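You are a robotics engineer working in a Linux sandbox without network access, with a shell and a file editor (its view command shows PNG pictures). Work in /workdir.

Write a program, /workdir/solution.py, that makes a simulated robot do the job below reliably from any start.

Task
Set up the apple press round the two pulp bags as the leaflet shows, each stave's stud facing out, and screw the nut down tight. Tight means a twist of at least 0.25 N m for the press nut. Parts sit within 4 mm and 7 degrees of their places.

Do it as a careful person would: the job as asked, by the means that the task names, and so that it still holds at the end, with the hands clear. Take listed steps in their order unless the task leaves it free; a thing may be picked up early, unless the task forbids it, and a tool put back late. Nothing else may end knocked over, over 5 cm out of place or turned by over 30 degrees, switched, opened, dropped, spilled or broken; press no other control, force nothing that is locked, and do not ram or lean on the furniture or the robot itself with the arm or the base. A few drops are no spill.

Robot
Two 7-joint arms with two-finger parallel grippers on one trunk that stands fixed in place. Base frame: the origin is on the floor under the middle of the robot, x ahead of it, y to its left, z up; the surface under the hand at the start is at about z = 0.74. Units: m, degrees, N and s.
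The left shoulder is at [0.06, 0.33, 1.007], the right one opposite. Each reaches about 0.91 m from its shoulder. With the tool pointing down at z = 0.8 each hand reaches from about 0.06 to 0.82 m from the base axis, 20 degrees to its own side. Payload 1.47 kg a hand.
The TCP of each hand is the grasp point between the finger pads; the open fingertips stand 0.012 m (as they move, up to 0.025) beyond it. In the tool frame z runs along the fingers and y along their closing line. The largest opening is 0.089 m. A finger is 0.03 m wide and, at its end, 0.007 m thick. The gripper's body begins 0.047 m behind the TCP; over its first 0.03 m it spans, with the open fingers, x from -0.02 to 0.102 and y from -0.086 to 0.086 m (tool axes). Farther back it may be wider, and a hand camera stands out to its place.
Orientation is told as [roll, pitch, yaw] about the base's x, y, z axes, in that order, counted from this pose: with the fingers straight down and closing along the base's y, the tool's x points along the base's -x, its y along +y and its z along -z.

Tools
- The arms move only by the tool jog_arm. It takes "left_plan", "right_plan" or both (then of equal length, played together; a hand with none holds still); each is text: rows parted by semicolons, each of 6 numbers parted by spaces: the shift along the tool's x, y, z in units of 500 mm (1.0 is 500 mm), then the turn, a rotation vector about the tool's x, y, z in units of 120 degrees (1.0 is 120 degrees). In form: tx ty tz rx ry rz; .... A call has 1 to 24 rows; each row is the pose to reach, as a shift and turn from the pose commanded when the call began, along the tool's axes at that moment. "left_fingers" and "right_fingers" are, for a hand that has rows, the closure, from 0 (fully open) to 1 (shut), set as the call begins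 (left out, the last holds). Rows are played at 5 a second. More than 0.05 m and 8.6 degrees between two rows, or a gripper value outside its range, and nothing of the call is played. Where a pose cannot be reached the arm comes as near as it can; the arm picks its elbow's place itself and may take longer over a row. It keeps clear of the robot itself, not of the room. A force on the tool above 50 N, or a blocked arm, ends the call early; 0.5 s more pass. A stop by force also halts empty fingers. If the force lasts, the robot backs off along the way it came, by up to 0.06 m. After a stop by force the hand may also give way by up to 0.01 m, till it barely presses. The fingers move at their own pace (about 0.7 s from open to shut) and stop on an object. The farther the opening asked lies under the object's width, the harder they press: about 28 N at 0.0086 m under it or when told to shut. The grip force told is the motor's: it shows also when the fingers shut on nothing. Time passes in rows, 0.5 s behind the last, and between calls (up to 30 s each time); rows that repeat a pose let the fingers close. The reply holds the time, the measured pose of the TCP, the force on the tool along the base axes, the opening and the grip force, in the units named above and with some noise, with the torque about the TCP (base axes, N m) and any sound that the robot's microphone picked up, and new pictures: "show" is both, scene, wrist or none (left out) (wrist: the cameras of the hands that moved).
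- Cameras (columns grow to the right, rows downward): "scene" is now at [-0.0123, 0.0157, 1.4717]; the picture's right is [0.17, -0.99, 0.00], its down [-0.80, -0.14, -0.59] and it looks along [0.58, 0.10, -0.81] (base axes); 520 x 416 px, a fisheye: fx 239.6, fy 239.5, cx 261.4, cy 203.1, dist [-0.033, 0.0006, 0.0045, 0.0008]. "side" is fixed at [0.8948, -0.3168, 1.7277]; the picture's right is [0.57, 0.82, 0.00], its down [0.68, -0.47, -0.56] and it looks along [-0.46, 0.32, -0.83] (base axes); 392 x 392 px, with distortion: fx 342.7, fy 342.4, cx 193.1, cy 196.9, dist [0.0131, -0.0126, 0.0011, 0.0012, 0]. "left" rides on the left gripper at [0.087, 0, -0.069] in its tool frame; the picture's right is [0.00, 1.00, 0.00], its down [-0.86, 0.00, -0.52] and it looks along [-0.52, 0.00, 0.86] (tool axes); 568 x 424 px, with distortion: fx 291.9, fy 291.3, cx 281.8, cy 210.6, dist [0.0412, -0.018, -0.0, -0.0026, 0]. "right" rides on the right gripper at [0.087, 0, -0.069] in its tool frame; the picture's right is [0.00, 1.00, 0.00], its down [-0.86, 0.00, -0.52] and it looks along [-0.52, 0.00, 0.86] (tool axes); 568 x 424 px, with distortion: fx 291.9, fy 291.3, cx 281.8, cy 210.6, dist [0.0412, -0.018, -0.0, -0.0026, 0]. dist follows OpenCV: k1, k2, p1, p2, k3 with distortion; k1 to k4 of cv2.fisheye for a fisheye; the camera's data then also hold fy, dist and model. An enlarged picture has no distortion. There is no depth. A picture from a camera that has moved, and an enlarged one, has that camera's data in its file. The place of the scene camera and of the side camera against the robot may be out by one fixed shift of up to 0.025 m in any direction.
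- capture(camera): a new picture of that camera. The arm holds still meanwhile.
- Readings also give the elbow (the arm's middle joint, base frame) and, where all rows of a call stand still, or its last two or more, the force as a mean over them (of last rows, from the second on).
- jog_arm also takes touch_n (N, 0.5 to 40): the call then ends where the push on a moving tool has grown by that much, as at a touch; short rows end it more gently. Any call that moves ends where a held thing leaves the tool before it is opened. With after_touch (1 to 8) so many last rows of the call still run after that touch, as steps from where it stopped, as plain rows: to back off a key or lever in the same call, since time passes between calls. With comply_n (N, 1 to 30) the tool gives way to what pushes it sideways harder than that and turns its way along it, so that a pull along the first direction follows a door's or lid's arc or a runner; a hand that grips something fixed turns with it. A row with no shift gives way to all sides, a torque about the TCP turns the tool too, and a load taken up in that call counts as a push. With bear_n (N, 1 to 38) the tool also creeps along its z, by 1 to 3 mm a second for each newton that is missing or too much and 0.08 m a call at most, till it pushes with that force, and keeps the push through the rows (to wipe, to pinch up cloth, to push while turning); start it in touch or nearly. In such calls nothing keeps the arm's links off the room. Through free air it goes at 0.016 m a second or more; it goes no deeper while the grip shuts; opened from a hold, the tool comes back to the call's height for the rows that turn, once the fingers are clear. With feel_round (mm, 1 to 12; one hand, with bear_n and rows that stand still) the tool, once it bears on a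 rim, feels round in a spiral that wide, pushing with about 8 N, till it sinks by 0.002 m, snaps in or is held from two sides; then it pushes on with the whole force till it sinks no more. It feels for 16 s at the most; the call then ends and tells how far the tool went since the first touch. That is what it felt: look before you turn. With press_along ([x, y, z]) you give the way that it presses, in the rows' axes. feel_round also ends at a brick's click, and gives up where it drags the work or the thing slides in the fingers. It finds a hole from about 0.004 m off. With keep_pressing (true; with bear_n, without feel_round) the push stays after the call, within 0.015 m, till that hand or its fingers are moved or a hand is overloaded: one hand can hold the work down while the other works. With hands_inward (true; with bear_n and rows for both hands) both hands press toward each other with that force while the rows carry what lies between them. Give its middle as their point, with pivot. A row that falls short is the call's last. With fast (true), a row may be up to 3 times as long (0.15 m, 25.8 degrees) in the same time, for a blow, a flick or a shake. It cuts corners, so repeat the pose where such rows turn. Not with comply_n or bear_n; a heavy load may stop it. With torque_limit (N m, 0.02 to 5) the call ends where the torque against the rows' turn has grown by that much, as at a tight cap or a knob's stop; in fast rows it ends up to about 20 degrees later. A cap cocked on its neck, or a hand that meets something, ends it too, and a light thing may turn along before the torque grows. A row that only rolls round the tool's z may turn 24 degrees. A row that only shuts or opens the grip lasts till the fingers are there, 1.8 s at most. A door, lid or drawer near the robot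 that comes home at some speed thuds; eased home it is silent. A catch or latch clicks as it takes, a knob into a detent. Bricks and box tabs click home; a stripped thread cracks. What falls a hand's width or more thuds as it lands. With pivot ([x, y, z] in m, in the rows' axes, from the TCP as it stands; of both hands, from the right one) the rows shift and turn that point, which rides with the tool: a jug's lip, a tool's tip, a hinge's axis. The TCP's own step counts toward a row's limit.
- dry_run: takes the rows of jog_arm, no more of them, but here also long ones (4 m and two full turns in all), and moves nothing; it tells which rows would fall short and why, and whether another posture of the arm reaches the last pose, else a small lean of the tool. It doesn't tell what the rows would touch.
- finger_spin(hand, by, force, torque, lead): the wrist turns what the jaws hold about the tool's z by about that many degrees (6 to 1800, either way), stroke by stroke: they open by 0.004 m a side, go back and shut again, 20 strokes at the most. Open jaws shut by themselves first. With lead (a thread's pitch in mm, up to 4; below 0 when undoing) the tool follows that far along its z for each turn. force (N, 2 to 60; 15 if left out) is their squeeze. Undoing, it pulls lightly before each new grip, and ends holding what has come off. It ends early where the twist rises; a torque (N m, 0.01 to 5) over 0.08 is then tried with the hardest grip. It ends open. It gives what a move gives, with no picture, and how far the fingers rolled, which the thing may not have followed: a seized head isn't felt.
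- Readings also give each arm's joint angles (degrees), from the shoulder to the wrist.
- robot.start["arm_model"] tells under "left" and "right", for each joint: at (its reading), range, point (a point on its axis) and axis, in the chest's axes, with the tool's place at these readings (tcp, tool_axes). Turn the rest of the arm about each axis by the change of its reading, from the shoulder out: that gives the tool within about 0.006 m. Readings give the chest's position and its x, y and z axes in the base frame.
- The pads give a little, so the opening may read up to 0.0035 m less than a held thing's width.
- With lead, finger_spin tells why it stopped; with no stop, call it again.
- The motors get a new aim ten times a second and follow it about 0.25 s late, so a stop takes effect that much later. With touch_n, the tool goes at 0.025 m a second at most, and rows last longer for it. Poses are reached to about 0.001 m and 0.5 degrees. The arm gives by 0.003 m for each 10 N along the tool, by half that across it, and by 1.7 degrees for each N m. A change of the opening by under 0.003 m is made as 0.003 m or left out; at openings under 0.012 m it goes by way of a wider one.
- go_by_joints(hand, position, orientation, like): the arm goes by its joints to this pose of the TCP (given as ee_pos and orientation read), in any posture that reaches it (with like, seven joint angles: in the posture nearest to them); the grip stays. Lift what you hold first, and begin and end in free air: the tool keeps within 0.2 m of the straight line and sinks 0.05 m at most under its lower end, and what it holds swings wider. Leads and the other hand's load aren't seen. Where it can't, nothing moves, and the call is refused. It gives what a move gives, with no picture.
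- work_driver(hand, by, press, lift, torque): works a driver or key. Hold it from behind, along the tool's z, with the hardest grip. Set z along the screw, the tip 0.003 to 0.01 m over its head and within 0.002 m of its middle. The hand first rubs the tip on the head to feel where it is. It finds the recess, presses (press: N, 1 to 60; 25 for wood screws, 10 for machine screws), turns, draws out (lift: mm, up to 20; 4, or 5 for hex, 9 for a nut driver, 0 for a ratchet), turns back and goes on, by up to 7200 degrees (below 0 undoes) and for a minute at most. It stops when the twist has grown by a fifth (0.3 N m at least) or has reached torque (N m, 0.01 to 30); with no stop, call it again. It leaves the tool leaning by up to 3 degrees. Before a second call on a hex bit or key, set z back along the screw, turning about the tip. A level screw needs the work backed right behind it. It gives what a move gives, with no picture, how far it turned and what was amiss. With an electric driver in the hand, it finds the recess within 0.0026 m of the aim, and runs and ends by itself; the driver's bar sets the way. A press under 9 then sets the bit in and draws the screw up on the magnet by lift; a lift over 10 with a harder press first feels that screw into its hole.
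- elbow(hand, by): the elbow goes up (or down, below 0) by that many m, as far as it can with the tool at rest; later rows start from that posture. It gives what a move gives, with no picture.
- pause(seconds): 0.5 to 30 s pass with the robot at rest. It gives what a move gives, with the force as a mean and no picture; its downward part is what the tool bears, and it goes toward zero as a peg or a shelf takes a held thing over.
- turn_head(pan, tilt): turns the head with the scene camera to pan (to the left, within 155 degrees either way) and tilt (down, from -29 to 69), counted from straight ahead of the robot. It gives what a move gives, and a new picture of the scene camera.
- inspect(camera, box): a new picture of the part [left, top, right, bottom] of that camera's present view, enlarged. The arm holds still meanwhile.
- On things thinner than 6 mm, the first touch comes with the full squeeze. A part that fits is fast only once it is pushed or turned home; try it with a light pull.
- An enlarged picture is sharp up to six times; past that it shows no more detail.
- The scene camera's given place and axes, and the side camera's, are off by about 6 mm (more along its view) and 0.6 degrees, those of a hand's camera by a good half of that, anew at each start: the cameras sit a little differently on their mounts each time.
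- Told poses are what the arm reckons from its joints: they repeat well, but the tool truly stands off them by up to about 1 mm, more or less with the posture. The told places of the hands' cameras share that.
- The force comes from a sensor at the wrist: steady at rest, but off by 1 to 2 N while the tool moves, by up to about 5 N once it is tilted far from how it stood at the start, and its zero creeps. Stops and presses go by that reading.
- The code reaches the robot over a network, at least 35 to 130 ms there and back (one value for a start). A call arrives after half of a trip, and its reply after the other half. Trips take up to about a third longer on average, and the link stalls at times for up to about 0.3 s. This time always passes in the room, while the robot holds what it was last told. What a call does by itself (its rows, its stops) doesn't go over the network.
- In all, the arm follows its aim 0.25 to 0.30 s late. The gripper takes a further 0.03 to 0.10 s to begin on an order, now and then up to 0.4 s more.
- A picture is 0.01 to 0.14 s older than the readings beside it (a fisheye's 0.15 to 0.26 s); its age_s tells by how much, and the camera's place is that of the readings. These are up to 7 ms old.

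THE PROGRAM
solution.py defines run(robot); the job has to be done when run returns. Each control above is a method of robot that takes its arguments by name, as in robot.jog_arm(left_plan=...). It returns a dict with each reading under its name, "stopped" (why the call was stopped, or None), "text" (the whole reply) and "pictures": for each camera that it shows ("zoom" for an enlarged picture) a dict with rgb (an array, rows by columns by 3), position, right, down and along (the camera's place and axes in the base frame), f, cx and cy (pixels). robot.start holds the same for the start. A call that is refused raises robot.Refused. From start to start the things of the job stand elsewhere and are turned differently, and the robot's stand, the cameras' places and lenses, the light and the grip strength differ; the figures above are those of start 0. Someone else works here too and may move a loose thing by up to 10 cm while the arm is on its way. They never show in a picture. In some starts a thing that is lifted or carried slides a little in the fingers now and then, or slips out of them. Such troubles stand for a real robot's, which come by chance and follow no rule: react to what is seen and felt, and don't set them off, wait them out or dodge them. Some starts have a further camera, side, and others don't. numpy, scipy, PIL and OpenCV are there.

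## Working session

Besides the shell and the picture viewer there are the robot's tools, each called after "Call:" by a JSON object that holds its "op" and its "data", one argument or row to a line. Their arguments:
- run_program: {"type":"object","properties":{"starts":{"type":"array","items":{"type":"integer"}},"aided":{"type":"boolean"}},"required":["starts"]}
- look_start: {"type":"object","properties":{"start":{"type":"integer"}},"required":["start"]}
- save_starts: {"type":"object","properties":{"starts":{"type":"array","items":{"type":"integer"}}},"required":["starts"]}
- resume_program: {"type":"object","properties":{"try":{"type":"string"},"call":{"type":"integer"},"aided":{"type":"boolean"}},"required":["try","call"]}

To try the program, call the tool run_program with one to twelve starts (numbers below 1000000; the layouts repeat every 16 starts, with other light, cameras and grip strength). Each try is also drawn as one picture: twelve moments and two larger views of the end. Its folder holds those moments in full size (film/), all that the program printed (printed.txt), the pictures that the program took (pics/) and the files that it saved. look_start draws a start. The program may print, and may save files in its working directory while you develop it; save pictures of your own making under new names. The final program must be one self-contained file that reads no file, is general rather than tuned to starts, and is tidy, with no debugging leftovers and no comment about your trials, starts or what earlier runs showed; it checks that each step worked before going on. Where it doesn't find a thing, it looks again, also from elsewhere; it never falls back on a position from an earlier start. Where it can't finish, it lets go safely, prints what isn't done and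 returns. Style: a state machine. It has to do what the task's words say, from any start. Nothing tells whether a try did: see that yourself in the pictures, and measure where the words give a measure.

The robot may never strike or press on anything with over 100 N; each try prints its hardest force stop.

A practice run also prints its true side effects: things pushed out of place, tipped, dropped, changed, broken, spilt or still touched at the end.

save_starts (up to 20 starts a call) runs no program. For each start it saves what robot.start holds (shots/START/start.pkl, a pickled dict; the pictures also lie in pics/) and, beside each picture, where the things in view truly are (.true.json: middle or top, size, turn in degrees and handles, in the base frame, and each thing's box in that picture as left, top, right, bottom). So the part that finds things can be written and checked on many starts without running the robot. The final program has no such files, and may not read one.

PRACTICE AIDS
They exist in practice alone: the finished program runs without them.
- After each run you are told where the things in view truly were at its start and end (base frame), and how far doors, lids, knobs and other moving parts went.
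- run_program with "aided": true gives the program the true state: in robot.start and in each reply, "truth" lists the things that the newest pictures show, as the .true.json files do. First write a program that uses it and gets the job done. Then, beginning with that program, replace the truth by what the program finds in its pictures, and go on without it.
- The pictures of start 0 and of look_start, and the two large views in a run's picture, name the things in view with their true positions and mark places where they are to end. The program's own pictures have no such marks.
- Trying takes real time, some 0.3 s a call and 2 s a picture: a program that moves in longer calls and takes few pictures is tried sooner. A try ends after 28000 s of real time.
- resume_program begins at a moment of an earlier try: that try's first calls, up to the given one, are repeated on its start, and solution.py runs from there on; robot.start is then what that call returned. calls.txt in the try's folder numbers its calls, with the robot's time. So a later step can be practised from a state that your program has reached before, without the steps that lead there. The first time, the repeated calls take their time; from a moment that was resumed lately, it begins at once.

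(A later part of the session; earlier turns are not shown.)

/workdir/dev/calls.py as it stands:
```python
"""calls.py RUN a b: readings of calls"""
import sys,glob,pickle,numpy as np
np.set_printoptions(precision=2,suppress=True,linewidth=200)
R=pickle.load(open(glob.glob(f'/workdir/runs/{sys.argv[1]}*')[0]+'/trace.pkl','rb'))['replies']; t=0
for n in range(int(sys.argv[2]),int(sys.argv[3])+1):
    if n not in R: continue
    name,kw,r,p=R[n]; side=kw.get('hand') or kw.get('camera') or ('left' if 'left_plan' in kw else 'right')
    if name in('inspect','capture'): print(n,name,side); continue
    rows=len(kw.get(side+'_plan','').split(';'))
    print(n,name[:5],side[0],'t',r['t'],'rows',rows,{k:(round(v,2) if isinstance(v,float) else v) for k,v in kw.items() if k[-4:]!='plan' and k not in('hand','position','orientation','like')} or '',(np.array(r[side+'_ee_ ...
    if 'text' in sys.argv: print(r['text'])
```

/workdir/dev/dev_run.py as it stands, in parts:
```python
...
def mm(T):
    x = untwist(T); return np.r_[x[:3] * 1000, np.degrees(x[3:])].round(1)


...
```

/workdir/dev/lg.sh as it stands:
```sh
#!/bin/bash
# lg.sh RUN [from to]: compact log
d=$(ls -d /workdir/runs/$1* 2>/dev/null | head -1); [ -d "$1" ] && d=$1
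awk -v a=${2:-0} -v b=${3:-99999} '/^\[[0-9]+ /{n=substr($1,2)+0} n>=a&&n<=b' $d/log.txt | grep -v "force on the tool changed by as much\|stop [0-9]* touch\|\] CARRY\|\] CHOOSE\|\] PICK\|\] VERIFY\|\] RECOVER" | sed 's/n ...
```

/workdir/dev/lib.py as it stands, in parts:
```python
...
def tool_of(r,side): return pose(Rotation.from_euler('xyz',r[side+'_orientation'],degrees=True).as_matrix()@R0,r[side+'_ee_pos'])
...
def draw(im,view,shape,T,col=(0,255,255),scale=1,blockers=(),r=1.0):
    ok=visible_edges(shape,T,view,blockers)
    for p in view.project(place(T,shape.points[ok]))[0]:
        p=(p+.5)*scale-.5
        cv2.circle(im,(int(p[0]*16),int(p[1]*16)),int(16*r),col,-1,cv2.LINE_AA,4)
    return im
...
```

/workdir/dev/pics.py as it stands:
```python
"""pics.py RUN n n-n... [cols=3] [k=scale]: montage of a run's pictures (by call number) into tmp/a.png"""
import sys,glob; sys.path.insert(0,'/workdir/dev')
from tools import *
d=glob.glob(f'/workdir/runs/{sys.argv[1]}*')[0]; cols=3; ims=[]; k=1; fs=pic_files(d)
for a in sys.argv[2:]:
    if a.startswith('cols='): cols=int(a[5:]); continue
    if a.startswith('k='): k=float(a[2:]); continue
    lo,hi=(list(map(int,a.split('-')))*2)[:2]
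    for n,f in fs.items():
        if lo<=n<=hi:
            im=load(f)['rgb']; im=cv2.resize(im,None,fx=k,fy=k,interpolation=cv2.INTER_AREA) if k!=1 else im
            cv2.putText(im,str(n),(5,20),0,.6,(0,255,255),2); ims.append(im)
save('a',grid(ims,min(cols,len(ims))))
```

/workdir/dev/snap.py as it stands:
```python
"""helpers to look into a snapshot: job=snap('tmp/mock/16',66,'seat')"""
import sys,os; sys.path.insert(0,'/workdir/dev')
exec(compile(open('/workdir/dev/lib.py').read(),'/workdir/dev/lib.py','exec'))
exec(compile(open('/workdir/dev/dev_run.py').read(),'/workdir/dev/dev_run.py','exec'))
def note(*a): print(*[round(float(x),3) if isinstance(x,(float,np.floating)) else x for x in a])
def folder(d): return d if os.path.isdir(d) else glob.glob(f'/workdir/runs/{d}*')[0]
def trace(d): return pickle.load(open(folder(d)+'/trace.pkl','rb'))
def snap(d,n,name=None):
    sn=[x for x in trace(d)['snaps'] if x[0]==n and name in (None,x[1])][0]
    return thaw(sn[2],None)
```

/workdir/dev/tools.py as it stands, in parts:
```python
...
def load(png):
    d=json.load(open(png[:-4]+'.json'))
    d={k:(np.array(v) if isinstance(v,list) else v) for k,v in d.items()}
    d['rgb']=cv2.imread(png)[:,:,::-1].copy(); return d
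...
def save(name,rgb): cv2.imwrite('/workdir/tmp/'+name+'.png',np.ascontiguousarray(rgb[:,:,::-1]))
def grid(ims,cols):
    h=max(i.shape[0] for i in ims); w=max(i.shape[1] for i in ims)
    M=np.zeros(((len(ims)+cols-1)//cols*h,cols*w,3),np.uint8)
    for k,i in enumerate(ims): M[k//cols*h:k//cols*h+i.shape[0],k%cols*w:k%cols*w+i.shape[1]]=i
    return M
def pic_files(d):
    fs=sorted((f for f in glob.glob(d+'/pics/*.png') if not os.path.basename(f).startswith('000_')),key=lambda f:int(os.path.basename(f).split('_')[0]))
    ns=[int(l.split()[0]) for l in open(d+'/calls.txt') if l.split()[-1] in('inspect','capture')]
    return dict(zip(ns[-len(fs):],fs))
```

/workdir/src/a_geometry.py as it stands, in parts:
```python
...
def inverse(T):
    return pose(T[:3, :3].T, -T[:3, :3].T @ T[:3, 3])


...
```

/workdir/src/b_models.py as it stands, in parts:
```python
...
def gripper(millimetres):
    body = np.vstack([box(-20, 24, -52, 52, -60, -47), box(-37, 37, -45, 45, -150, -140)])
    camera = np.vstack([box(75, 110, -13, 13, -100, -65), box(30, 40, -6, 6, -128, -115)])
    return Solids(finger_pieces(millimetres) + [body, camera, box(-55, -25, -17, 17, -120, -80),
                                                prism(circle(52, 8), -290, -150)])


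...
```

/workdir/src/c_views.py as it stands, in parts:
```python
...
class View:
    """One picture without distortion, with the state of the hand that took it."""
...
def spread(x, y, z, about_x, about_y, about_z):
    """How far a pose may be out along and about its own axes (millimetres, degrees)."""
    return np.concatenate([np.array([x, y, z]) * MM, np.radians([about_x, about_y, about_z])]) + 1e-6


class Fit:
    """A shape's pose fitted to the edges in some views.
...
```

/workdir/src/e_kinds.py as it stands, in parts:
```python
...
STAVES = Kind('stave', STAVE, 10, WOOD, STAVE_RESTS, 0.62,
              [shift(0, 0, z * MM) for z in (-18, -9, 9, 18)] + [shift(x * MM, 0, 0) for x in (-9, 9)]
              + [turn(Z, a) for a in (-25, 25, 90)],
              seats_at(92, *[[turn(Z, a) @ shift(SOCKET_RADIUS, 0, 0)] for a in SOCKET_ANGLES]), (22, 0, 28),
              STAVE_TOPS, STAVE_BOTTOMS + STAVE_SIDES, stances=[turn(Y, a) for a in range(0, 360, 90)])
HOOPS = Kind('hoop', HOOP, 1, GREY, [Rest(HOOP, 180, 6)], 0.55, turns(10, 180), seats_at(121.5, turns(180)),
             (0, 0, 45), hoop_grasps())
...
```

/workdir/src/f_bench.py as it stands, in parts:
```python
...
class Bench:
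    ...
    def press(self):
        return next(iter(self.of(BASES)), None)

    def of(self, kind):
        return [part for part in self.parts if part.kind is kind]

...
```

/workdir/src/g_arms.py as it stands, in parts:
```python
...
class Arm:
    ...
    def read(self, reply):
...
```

View /workdir/tmp/a.png

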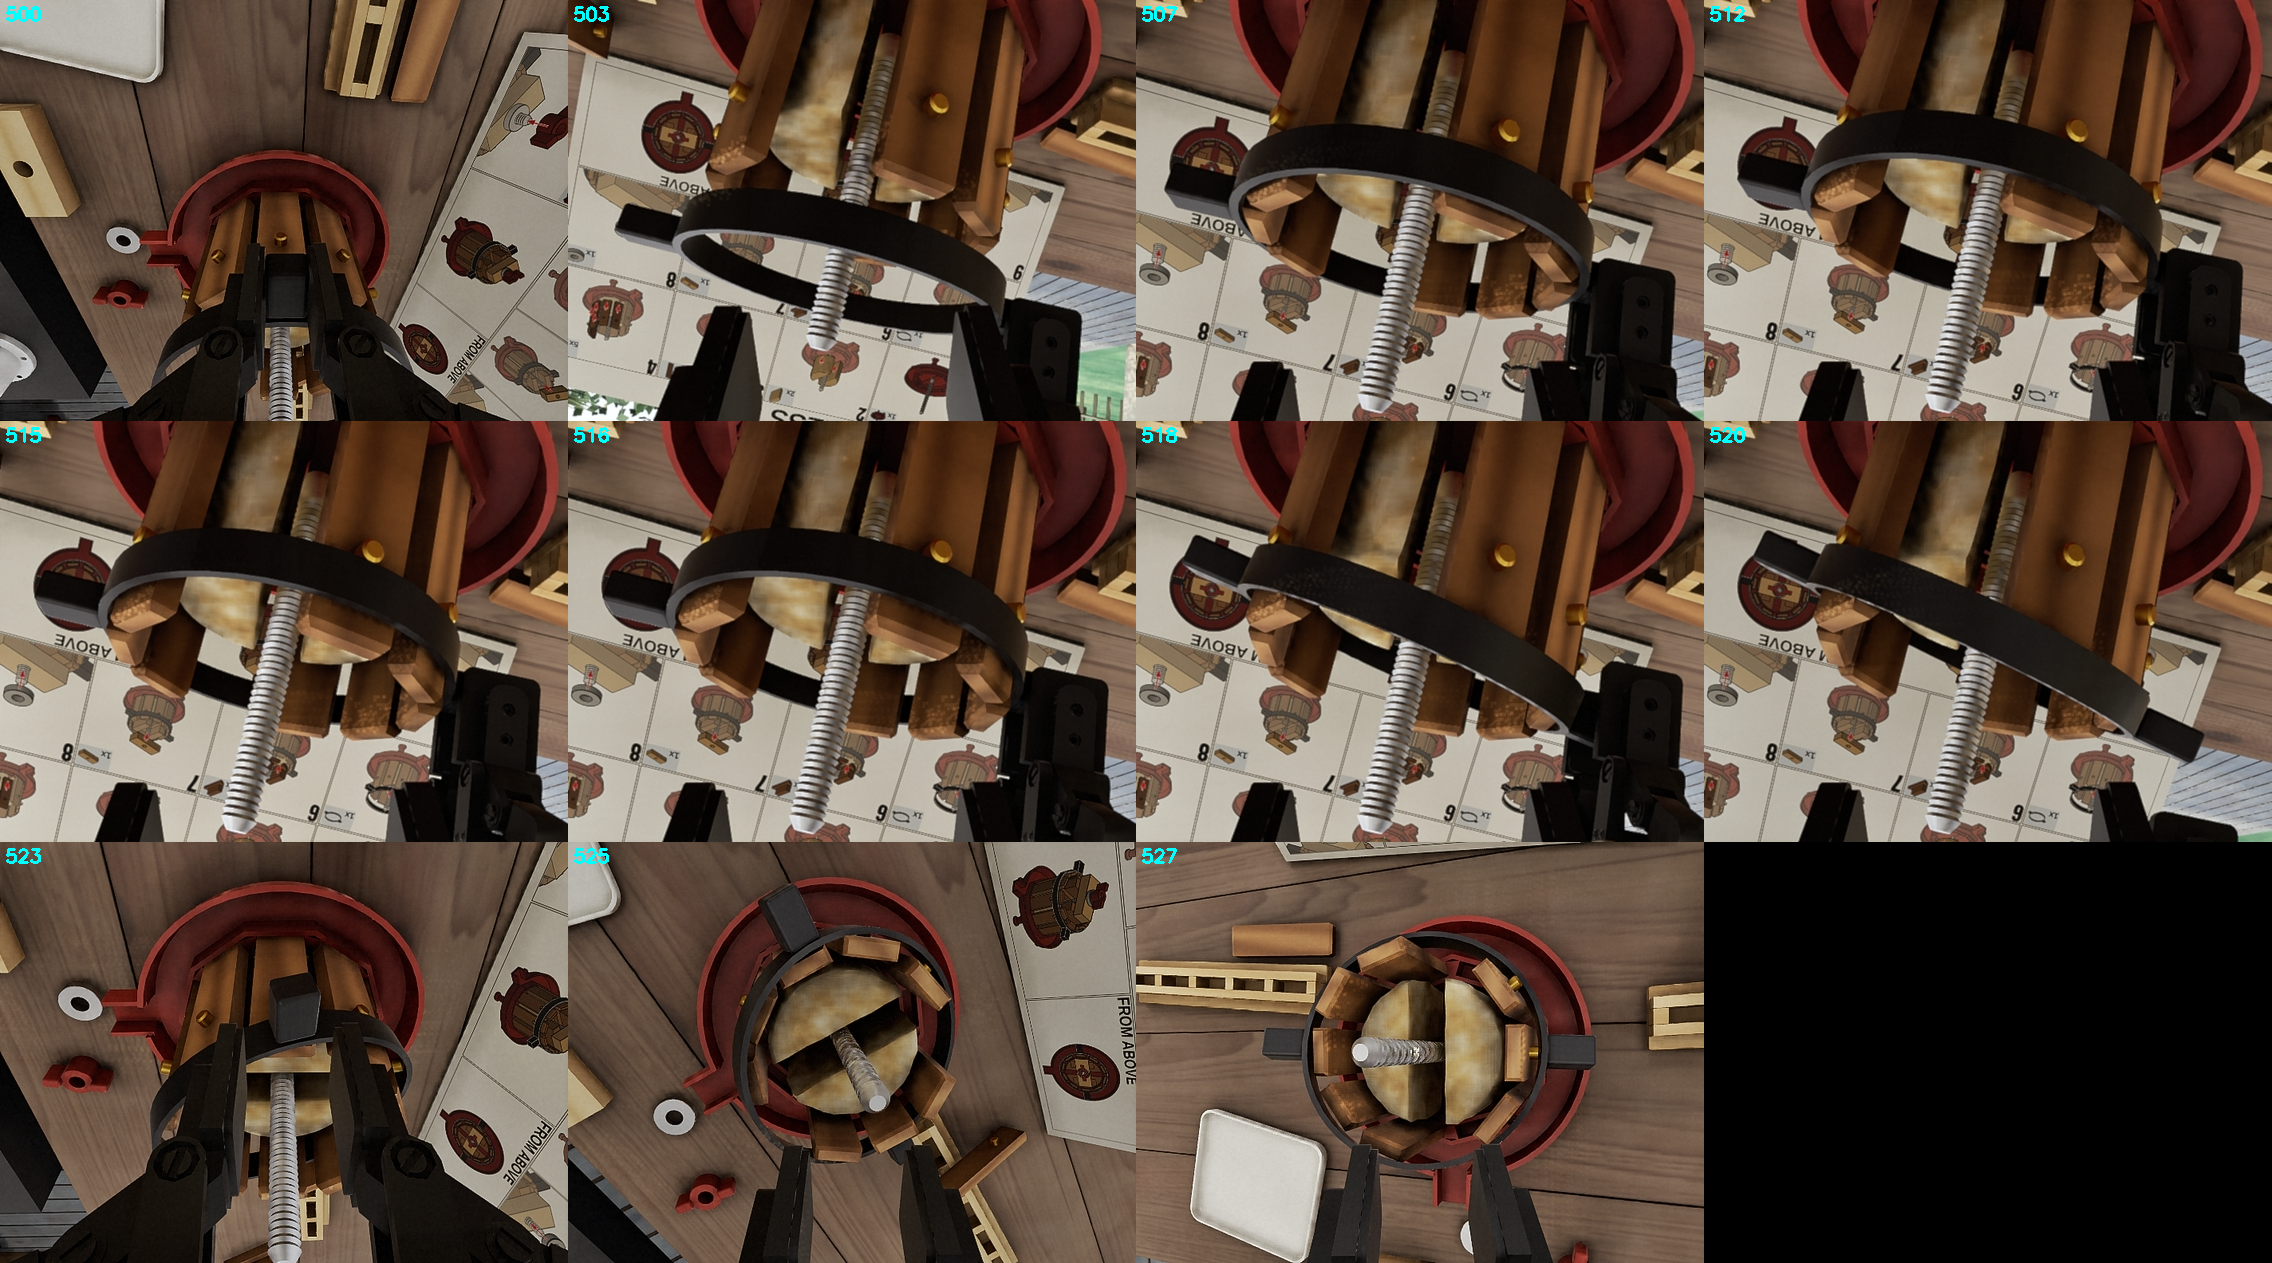

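```bash
cd /workdir && cat >> dev/snap.py <<'EOF'
from tools import pic_files
@functools.cache
def _tr(d): return trace(d)
def view(d,n,job):
    name,kw,r,_=_tr(d)['replies'][n]; arm=job.arms[kw['camera']=='right']
    return View(load(pic_files(folder(d))[n]),arm.camera,tool_of(r,arm.side),r[arm.side+'_opening'])
def over(v,items,k=2,r=1.,blockers=()):
    im=cv2.resize(v.rgb,None,fx=k,fy=k,interpolation=cv2.INTER_CUBIC)
    for i,(sh,T) in enumerate(items): draw(im,v,sh,T,[(0,255,255),(0,255,0),(255,0,255)][i%3],k,blockers,r)
    return im
EOF
cat > tmp/s3.py <<'EOF'
exec(open('/workdir/dev/snap.py').read())
d='013_start3'; j=snap(d,522,'verify'); b=j.bench; P=b.press.pose; hoop=b.of(HOOPS)[0]
for n in (503,507,512,515,516):
    v=view(d,n,j); r=_tr(d)['replies'][n][2]; T=tool_of(r,'right')@j.arms[1].hold
    bl=[p.body for p in b.parts if p.kind is not HOOPS]+[(gripper(18),tool_of(r,'right'))]
    f=Fit(HOOP,T,[v],spread(4,4,4,4,4,4),blockers=bl); print(n,'hoop',round(f.quality,2),mm(inverse(P)@T),mm(inverse(P)@f.pose))
    fp=Fit(PRESS,P,[v],spread(3,3,3,.01,.01,1),blockers=bl[1:]); print('  press',round(fp.quality,2),fp.count,mm(inverse(P)@fp.pose))
    for p in b.of(STAVES):
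        if n in(503,516):
            g=Fit(STAVE,p.pose,[v],spread(2,1,1,2,4,2),blockers=[q for q in bl if q[1] is not p.pose]+[(HOOP,f.pose)]); print('    ',p.seat,round(g.quality,2),g.count,mm(inverse(p.pose)@g.pose))
save('a',over(v,[(HOOP,f.pose)]+[p.body for p in b.of(STAVES)],3,1.2,bl))
EOF
OMP_NUM_THREADS=1 python3 tmp/s3.py
```

```text
Traceback (most recent call last):
  File "/workdir/tmp/s3.py", line 4, in <module>
    v=view(d,n,j); r=_tr(d)['replies'][n][2]; T=tool_of(r,'right')@j.arms[1].hold
  File "<string>", line 16, in view
  File "/workdir/dev/lib.py", line 6, in tool_of
    def tool_of(r,side): return pose(Rotation.from_euler('xyz',r[side+'_orientation'],degrees=True).as_matrix()@R0,r[side+'_ee_pos'])
                                                               ~^^^^^^^^^^^^^^^^^^^^^
KeyError: 'left_orientation'
```

View /workdir/tmp/a.png

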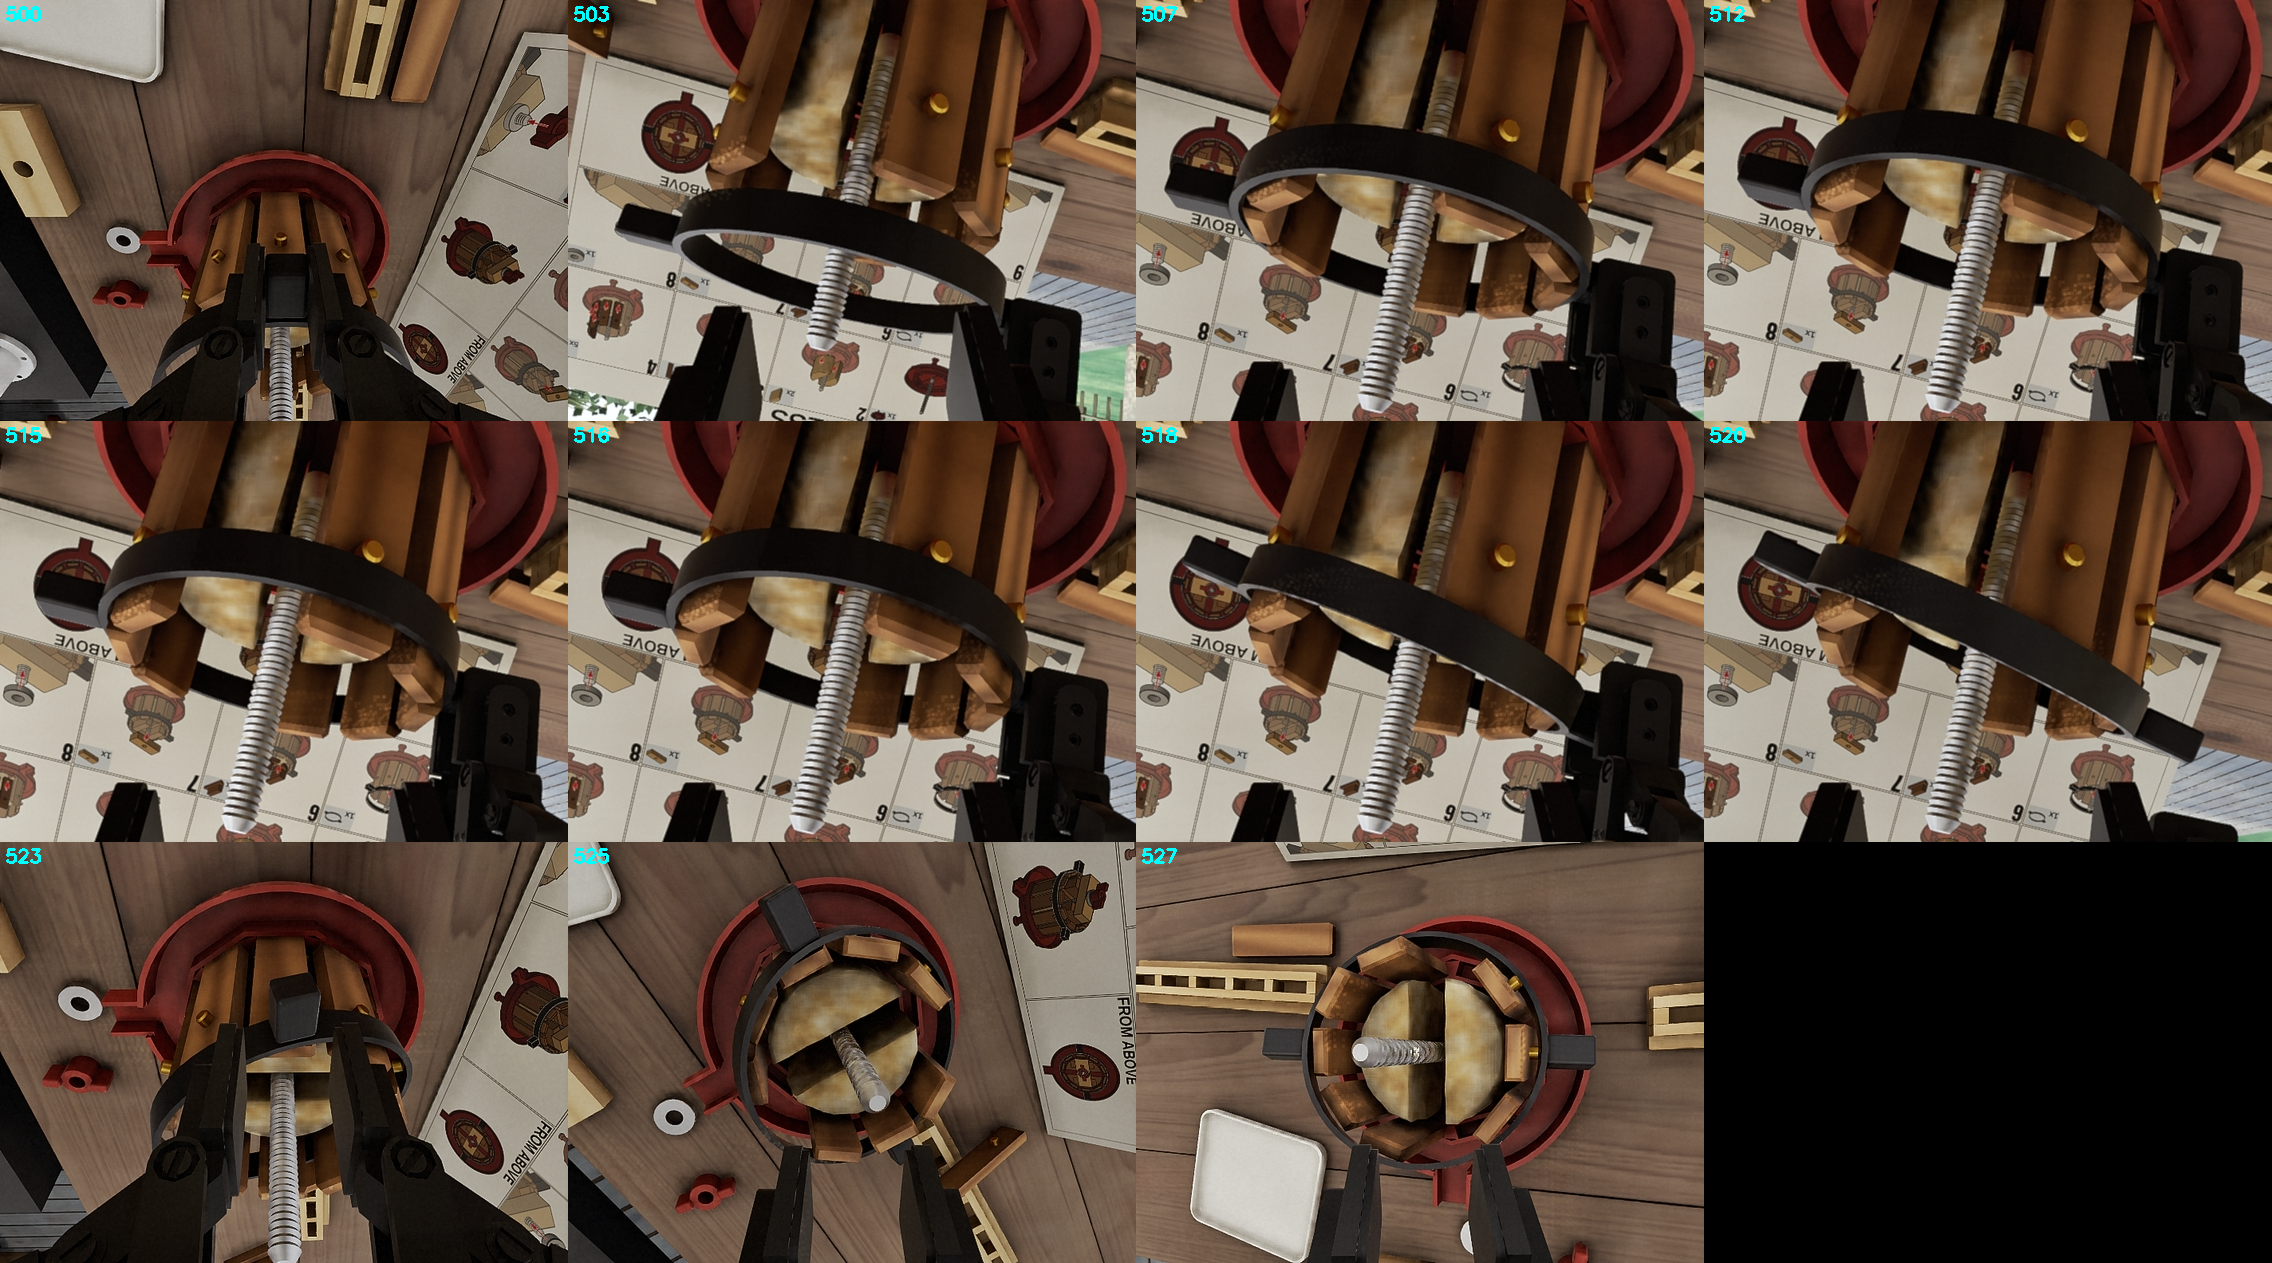

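```bash
cd /workdir && python3 - <<'EOF'
p='dev/snap.py'; s=open(p).read()
s=s.replace("""def view(d,n,job):
    name,kw,r,_=_tr(d)['replies'][n];""","""def readings(d,n):
    R=_tr(d)['replies']
    while 'left_opening' not in R[n][2]: n-=1
    return R[n][2]
def view(d,n,job):
    kw=_tr(d)['replies'][n][1]; r=readings(d,n);""")
open(p,'w').write(s)
EOF
sed -i "s/r=_tr(d)\['replies'\]\[n\]\[2\]/r=readings(d,n)/" tmp/s3.py; OMP_NUM_THREADS=1 python3 tmp/s3.py
```

```text
503 hoop 0.77 [  1.    1.9 165.    1.2  -0.3   1. ] [  2.1   1.8 164.7   1.3  -0.4  -2.5]
  press 0.88 122 [ 0.3  1.  -0.4  0.  -0.   0.1]
     8 0.43 10 [ 0.1 -0.  -0.   0.1  0.3  0.2]
     7 0.79 44 [-0.5 -0.1 -0.2  0.4 -0.   0.2]
     2 0.77 46 [ 0.5  0.1 -0.1 -0.1  0.1 -0.2]
     1 0.51 10 [ 0.5  0.1 -0.  -0.1  0.5  0.3]
     6 0.79 77 [-0.3 -0.2 -0.3  0.3  0.6 -0.8]
     0 0.67 22 [-0.1 -0.1 -0.1  0.  -0.2 -0. ]
     3 0.85 116 [ 0.4 -0.1 -0.1  0.  -0.3  0.6]
     4 0.88 100 [ 0.9  0.2 -0.1 -0.3  0.1  0.8]
     5 0.52 93 [-0.7 -0.7  0.3 -0.1 -0.7 -1.4]
     9 0.16 23 [-0.2 -0.  -0.2  0.2 -0.8 -0. ]
507 hoop 0.84 [ -0.2  -0.  127.8  -0.2   0.5  -0. ] [  0.3  -0.4 127.6  -0.3   0.5   1.1]
  press 0.89 134 [ 0.1  0.8 -0.4  0.  -0.   0.2]
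512 hoop 0.79 [  0.8   0.  123.2  -0.1  -0.4   0. ] [  1.3  -0.6 123.2  -0.2  -0.7   0.3]
  press 0.89 134 [ 0.2  0.8 -0.4  0.  -0.   0.2]
515 hoop 0.81 [  0.1   0.3 122.2   0.1  -0.1   0. ] [  0.5  -0.3 122.2   0.   -0.4   0.4]
  press 0.89 134 [ 0.2  0.7 -0.4  0.  -0.   0.2]
516 hoop 0.8 [  0.1   0.3 122.2   0.1  -0.1   0. ] [  0.5  -0.3 122.3  -0.   -0.4   0.5]
  press 0.89 134 [ 0.2  0.7 -0.4  0.  -0.   0.2]
     8 0.82 45 [ 0.2 -0.2 -0.2  0.3 -0.3  0.1]
     7 0.81 53 [-0.4 -0.1 -0.3  0.2  0.1  0.2]
     2 0.74 52 [ 0.3  0.  -0.1  0.1  0.   0.1]
     1 0.71 46 [ 0.6  0.2 -0.2  0.   0.1 -0.1]
     6 0.78 68 [-0.2 -0.2 -0.4  0.2  0.5 -0.8]
     0 0.78 42 [-0.2 -0.1 -0.1  0.  -0.  -0.2]
     3 0.87 97 [ 0.3 -0.1 -0.1  0.1 -0.2  0.6]
     4 0.85 89 [ 0.8  0.4 -0.1 -0.2  0.   0.5]
     5 0.45 79 [-0.7 -0.5  0.2 -0.  -0.9 -1.1]
     9 0.06 44 [-0.   0.   0.  -0.1 -0.   0. ]
```

```bash
cd /workdir && cat > tmp/s4.py <<'EOF'
exec(open('/workdir/dev/snap.py').read())
d='013_start3'; j=snap(d,522,'verify'); b=j.bench; P=b.press.pose
ims=[]
for n,box_ in ((516,(60,70,200,210)),(518,(60,70,200,210)),(516,(390,130,530,270)),(527,(330,90,470,230)),(527,(140,130,280,270)),(525,(150,60,290,200))):
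    v=view(d,n,j); x0,y0,x1,y1=box_; im=v.rgb[y0:y1,x0:x1].astype(np.float32)
    ims.append(cv2.resize((255*(im/255)**.6).astype(np.uint8),None,fx=4,fy=4,interpolation=cv2.INTER_CUBIC))
save('a',grid(ims,3))
EOF
OMP_NUM_THREADS=1 python3 tmp/s4.py
```

```text
(no output)
```

View /workdir/tmp/a.png

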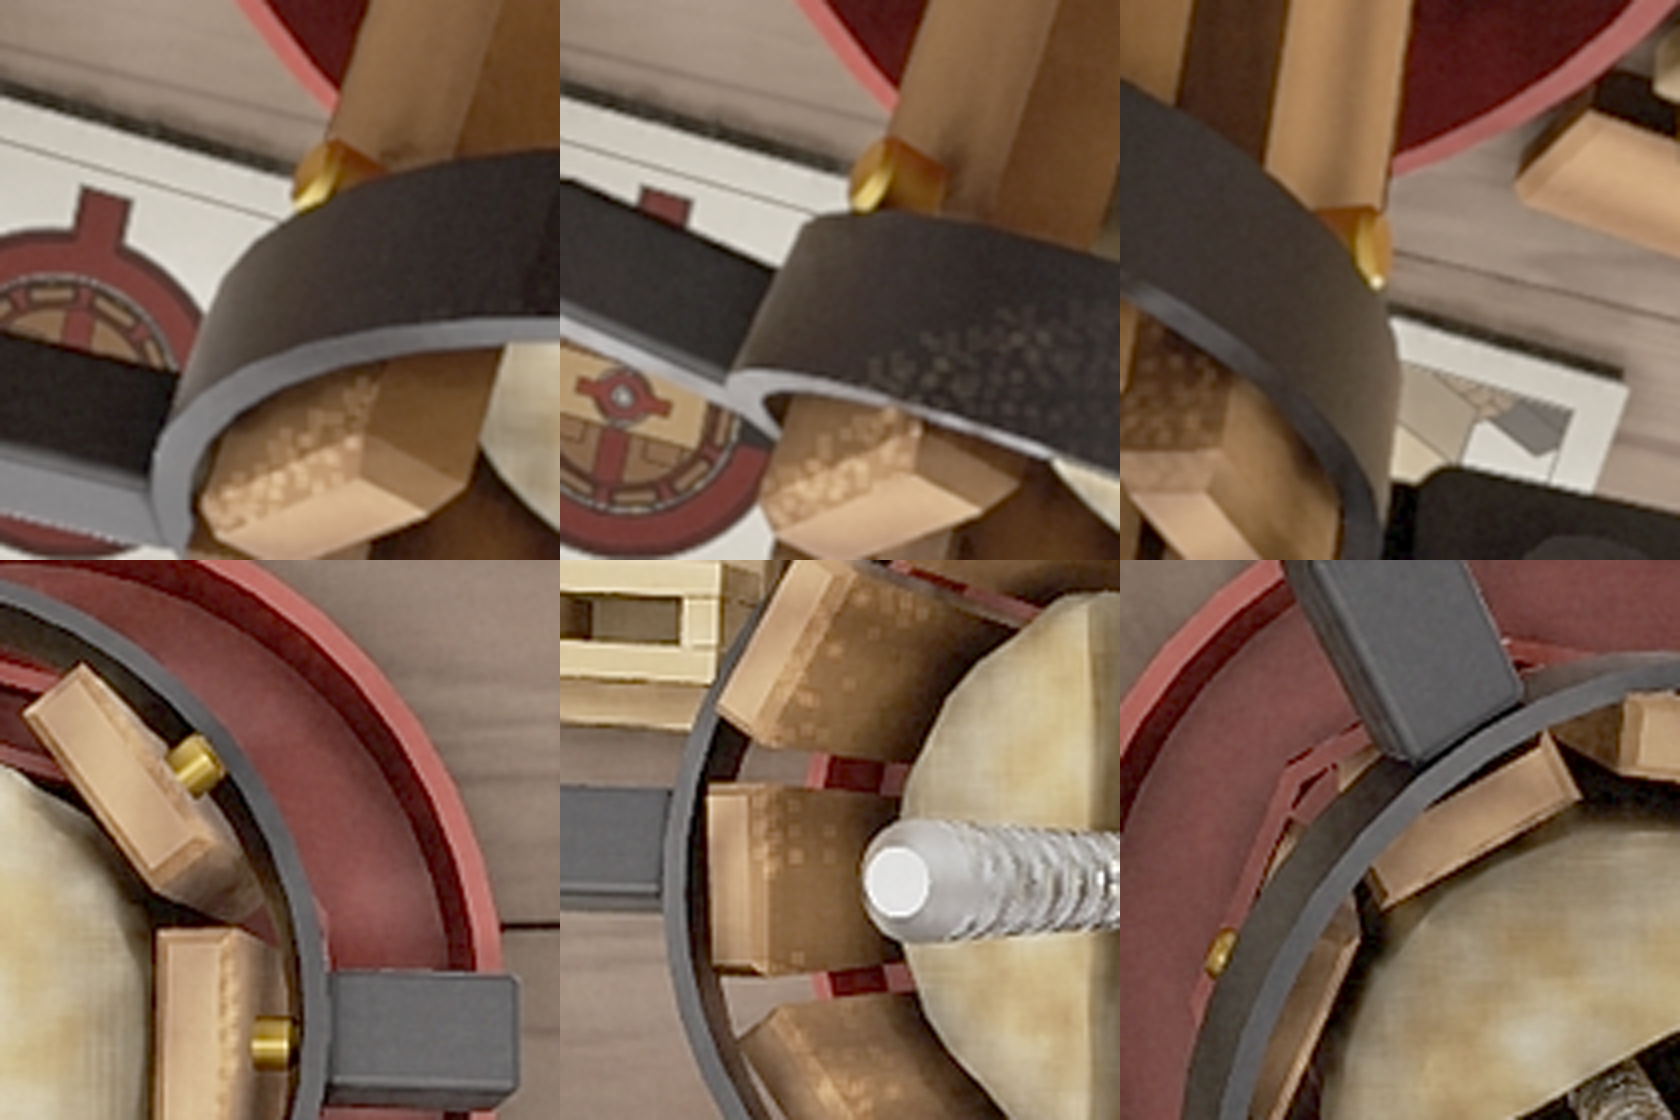

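```bash
cd /workdir
W=130 dev/lg.sh 012_start0 200 290 | grep -v "ease\|grip\|press press" | head -42; echo; W=150 dev/lg.sh 012_start3 45 400 | grep -B4 -A1 "SETBACK\|REFUSED\|SOUND\| stop " | grep -v "ease\|grip"
```

```text
[202 t=440,94] SEAT Placing l stave at [384 243 946] tip [546 64 893] z [-0.12 0.34 -0.93] o0.02 seat 0
 load stave q 0.879 n 80 [-0. 0. 0.2 0.1 0.1 -0. ]
 feel True [-2.3 -0.3 -6. -0.1 -0. 0.1] [0.5 0.4 0.9] [0.01 0.02 0. ]
 seated stave True q 0.857 n 108 [-0.6 -0.4 0.1 -0.4 -0.3 -0.2]
[213 t=461,98] LOOK Pick l stave at [470 279 746] tip [-18 0 -4] z [-0.02 -0.08 -1. ] o0.039 way 2
 stud False flip 0 [None, None, 0.03, 0.02]
 refit stave True q 0.918 c 0.976 n 101 [-0.6 0.3 0.5 0.1 0.4 -1.1]
[220 t=477,105] FIND_STUD HandOver l stave at [470 279 867] tip [403 240 954] z [-0.91 0.15 -0.39]
 SETBACK the right arm has no clear way
[223 t=488,112] FIND_STUD HandOver l stave at [382 240 949] tip [401 249 954] z [-0.86 -0.32 -0.39]
 load stave q 0.851 n 113 [0.4 0.4 0.4 -0.1 -0. 1.5]
 stud True flip 0 [1.2, 0.09, None, None]
[227 t=501,118] HAND_OVER HandOver l stave at [382 239 948] tip [401 249 953] z [-0.86 -0.32 -0.39]
 load stave q 0.864 n 88 [-0.1 -0. 0.4 -0.2 -0.2 -0.2]
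[234 t=519,120] SEAT Placing r stave at [383 238 948] tip [452 103 893] z [-0.29 -0.21 -0.93] o0.02 seat 3
 load stave q 0.862 n 86 [0. -0.8 -0.4 -1. 0.3 -0.1]
 feel True [-1.8 -0.4 -6. 0.2 0.6 -0.1] [0.1 0.6 1. ] [-0.04 -0.11 0.03]
 feel False [3.3 1.4 16.3 0.1 0.3 -0. ] [-0.1 0.5 0.4] [-0.09 -0.08 0.03]
 seated stave True q 0.87 n 108 [0.8 -0.4 0.6 -0.8 0.2 0. ]
[246 t=544,124] LOOK Pick r stave at [426 -374 749] tip [24 0 -11] z [-0.25 0.01 -0.97] o0.039 way 2
 SETBACK the right arm has no clear way
 feel False [44.6 0.8 111.4 0. 0. 0. ] [-0.4 0.8 0.2] [-0.14 -0.1 0.05]
[248 t=550,124] SURVEY 
 feel False [41.2 0.6 108.2 0. 0. 0. ] [-0.4 0.1 0.6] [-0.01 -0.11 0.03]
 found press:1 leafl:1 rack:2 bag:2 tray:1 bridg:1 hoop:1 washe:1 nut:1 half :2 stave:10 
[250 t=552,130] LOOK Pick r stave at [426 -374 749] tip [22 0 -12] z [-0.01 -0.03 -1. ] o0.039 way 2
 SETBACK the right arm has no clear way
 feel False [38.3 1.3 104.1 0.1 0.3 -0. ] [-0.2 0.6 0.4] [-0.07 -0.08 0.04]
[254 t=562,130] SURVEY 
 feel False [43.8 1.2 111.4 0. 0. 0. ] [-0.3 0.4 0.7] [-0.05 -0.1 0.04]
 found press:1 leafl:1 rack:2 bag:2 tray:1 bridg:1 hoop:1 washe:1 nut:1 half :2 stave:10 
[256 t=565,136] LOOK Pick r stave at [441 -191 759] tip [18 0 4] z [0.2 -0.04 -0.98] o0.039 way 3
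 SETBACK the right arm has no clear way
 feel False [41.4 0.9 107.1 -0. 0.1 -0. ] [0.1 0.5 0.4] [-0.07 -0.03 0.01]
[259 t=574,136] SURVEY 
 feel False [40.5 1.6 108.8 0. 0.1 -0. ] [0. 0.7 0.3] [-0.1 -0.05 0.04]
 found press:1 leafl:1 rack:2 bag:2 tray:1 bridg:1 hoop:1 washe:1 nut:1 half :2 stave:10 
[261 t=577,142] LOOK Pick l stave at [628 168 746] tip [-20 0 -4] z [-0.06 0.11 -0.99] o0.039 way 2
 SETBACK the right arm has no clear way
 feel False [38. 1.4 105.7 0. 0.1 -0. ] [0.3 0.4 0.6] [-0.05 -0.02 0.02]
[264 t=586,142] SURVEY 
 SETBACK the right arm has no clear way

 press press base q 0.896 n 249 [-0.5 -0.1 -0.1 0. -0. -0. ]
 feel True [-1.8 -0.1 -6.4 0.4 -0.1 -0.3] [-0.4 -0.2 0.7] [0. 0.11 0.04]
 seated stave True q 0.82 n 108 [-0.4 0.6 0.4 0.4 -0. 0.2]
[190 t=367,58] LOOK Pick l stave at [230 -284 744] tip [-20 0 -4] z [-0. -0. -1.] o0.039 way 2
 REFUSED go_by_joints it found no way there; nothing moved
 SETBACK the left arm has no clear way
[191 t=370,58] SURVEY 
 REFUSED go_by_joints it found no way there; nothing moved
 REFUSED go_by_joints it found no way there; nothing moved
 REFUSED go_by_joints it found no way there; nothing moved
 found press:1 leafl:1 rack:2 bag:2 tray:1 bridg:1 hoop:1 washe:1 nut:1 half :2 stave:10 
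--
[217 t=420,66] SEAT Placing l stave at [386 92 948] tip [427 -77 894] z [-0.11 -0.34 -0.93] o0.02 seat 4
 load stave q 0.837 n 80 [-0. -0.2 0.5 -0.1 0.3 -0. ]
 press press base q 0.878 n 164 [0.2 0.6 -0.2 0. -0. 0. ]
 feel True [-4.4 -0.2 -9.6 -0.3 -0. 0.2] [-0.2 0.2 0.3] [0.06 -0.01 0.02]
 SETBACK the stave stopped 5 mm over its seat
[228 t=441,67] HAND_OVER HandOver l stave at [424 -81 980] tip [355 -238 938] z [0.5 -0.86 -0.1 ]
--
 stud True flip 0 [None, None, None, None]
 refit stave True q 0.746 c 0.841 n 49 [-0.5 -0.9 3.4 -0.9 -0. -0.5]
 stop 278 stopped in row 5 (right hand): the held thing left the tool; the commanded pose is now the measured one
 SETBACK the stave left the right hand
[279 t=543,88] SURVEY 
--
 refit stave True q 0.866 c 0.95 n 101 [-1.8 -0.5 -0.2 -0. 0.6 0.2]
[293 t=567,95] FIND_STUD HandOver r stave at [568 -500 867] tip [406 -295 950] z [-0.91 -0.15 -0.38]
 SETBACK the left arm has no clear way
[296 t=574,97] FIND_STUD HandOver r stave at [382 -290 949] tip [400 -305 950] z [-0.87 0.32 -0.38]
```

```bash
cd /workdir && cat > dev/times.py <<'EOF'
import sys,glob,pickle,numpy as np,collections,re
d=glob.glob(f'/workdir/runs/{sys.argv[1]}*')[0]; T=pickle.load(open(d+'/trace.pkl','rb')); R=T['replies']
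L=[(int(m[1]),float(m[2]),float(m[3]),m[4]) for m in re.finditer(r'\[(\d+) t=(\d+) cpu=(\d+)\] (\w+)',open(d+'/log.txt').read())]
hi=int(sys.argv[2]) if len(sys.argv)>2 else 1e9
L=[x for x in L if x[0]<=hi]
ts={int(l.split()[0]):float(l.split()[1]) for l in open(d+'/calls.txt')}
S=collections.defaultdict(lambda:np.zeros(8))
for a,b in zip(L,L[1:]):
    S[a[3]][:3]+=[1,b[1]-a[1],b[2]-a[2]]
    for n in range(a[0]+1,b[0]+1):
        k={'go_by_joints':3,'jog_arm':5}.get(R[n][0],7); S[a[3]][k]+=1
        if k<7: S[a[3]][k+1]+=ts[n]-ts.get(n-1,0)
print('state n time cpu | swings t | jogs t | pics')
for k,v in S.items(): print('%-11s'%k,*['%5d'%x for x in v])
print('%-11s'%'',*['%5d'%x for x in sum(S.values())])
EOF
python3 dev/times.py 012_start3 496; python3 dev/calls.py 012_start3 459 488 30 | cut -c1-110
```

```text
state n time cpu | swings t | jogs t | pics
FIND_PRESS      1    11     0     5    10     0     0     2
CALIBRATE       1    56    15    20    53     0     0    18
CHOOSE         18     0    37     0     0     0     0     0
LOOK           18   129     2    28    75    10    50    17
PICK           17   137     0     0     0    68   135     0
CARRY          40     0    73     0     0     0     0     0
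SEAT           13   234     3    37    85    72   146    13
VERIFY         12     0     0     0     0     0     0    12
FIND_STUD      12   102     3    31    96     1     4     9
HAND_OVER      12   194     3    23    84    59   108    12
RECOVER         7    14     0     0     0     2     4     7
SURVEY          5    46    10    17    38     5     6    15
SET_DOWN        2    42     9     5    24     8    16     0
              158   965   155   166   470   225   474   105
459 capture left
460 jog_a l t 900.6 rows 1 {'left_fingers': 0.56} [ 575.9  149.7 1015.8] [  12.    18.2 -174.8] F [-0.5  0.   
461 go_by l t 903.1 rows 1  [603.3  72.1 888.9] [-0.5 -4.9 84.1] F [-0.7  0.  -0.2] M [ 0.01 -0.11  0.03] w 0.
462 inspect left
463 jog_a l t 905.4 rows 7 {'left_fingers': 0.56} [602.3  71.6 798.2] [-0.2 -3.8 84.2] F [-0.3  0.3 -0.3] M [-
464 jog_a l t 907.3 rows 6 {'touch_n': 6} [602.9  71.4 768.5] [-0.1 -3.8 84.1] F [-0.5  0.2  0.2] M [-0.03 -0.
465 jog_a l t 908.3 rows 1 {'left_fingers': 1.0} [602.8  71.4 768.6] [-0.2 -3.8 84.1] F [-0.5  0.   0.3] M [-0
466 jog_a l t 911.0 rows 10  [602.6  71.5 888.5] [-0.2 -3.8 84.1] F [-0.6 -0.1 -0.3] M [ 0.01 -0.09  0.02] w 0
467 go_by l t 915.6 rows 1  [471.8 120.3 946.3] [ 26.  -18.4 157.9] F [-0.9 -0.5 -0.2] M [ 0.06 -0.12  0.02] w
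468 go_by l t 917.5 rows 1  [394.3 106.6 953.4] [  -0.4  -65.  -119.4] F [-0.2 -1.8  0. ] M [ 0.14 -0.04 -0.11
469 go_by r t 920.8 rows 1  [ 384.1   -1.9 1006. ] [ 15.7 -58.2  72.3] F [ 1.8 -0.9  0.2] M [0.04 0.19 0.23] w
470 inspect right
471 go_by r t 925.1 rows 1  [ 372.9   19.  1087.6] [-21.4 -43.6 129.2] F [ 1.5 -1.  -0.1] M [0.09 0.21 0.15] w
472 go_by r t 926.4 rows 1  [ 378.2   26.6 1051.7] [-28.5 -18.6 160.1] F [ 1.2 -0.9  0.1] M [0.08 0.19 0.09] w
473 inspect right
474 jog_a r t 927.6 rows 1 {'right_fingers': 0.73} [ 378.7   26.2 1051.6] [-28.5 -18.6 160. ] F [ 1.2 -0.8  0.
475 jog_a r t 931.0 rows 14 {'touch_n': 6} [ 371.8   59.2 1001.2] [-28.4 -18.6 160. ] F [ 1.3 -0.9 -0.1] M [0.
476 jog_a r t 932.3 rows 1 {'right_fingers': 1.0} [ 372.2   59.1 1001.4] [-28.5 -18.6 159.5] F [ 1.  -0.6  0. 
477 jog_a l t 933.3 rows 1 {'left_fingers': 0.51} [394.3 106.2 953.2] [  -0.4  -65.  -119.6] F [-0.4 -1.8  0.5
478 jog_a l t 935.1 rows 6  [421.4 153.1 978.6] [  -0.3  -65.  -119.6] F [-0.6 -1.8  0.6] M [ 0.17 -0.08 -0.07
479 go_by l t 937.8 rows 1  [ 319.9  509.9 1066.3] [   6.4   30.6 -177.1] F [ 0.  -0.5  0.4] M [0.07 0.04 0.07
480 go_by r t 939.8 rows 1  [ 463.1   11.8 1067.7] [ -12.1   -2.6 -148.3] F [ 0.8 -0.7 -0.1] M [ 0.07  0.15 -0
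481 go_by r t 941.5 rows 1  [ 567.5 -121.7 1025.4] [  -0.1  -21.2 -108.3] F [ 0.9 -0.5  0.7] M [ 0.12  0.13 -0
482 jog_a r t 943.9 rows 9  [ 566.7 -120.4  920.3] [  -0.3  -21.3 -107.8] F [ 0.9 -0.6  0.8] M [ 0.12  0.13 -0
483 inspect right
484 jog_a r t 945.9 rows 6  [ 545.7 -114.5  920.4] [  -0.2  -21.2 -108.2] F [ 1.  -0.6  0.7] M [ 0.13  0.15 -0
485 jog_a r t 948.4 rows 9 {'touch_n': 5} [ 545.5 -114.5  893.3] [  -0.1  -21.2 -108.3] F [ 1.1 -0.6  1.4] M [
486 jog_a r t 949.4 rows 1 {'right_fingers': 0.78} [ 545.5 -114.5  893.2] [  -0.1  -21.2 -108.3] F [ 1.  -0.6 
487 jog_a r t 951.4 rows 6  [ 548.2 -104.2  920.7] [  -0.1  -21.2 -108.2] F [ 0.8 -0.5  0.9] M [ 0.09  0.14 -0
488 jog_a r t 953.2 rows 6  [ 549.4 -104.5  951.8] [  -0.1  -21.2 -108.3] F [ 0.7 -0.6  0.9] M [ 0.11  0.12 -0
```

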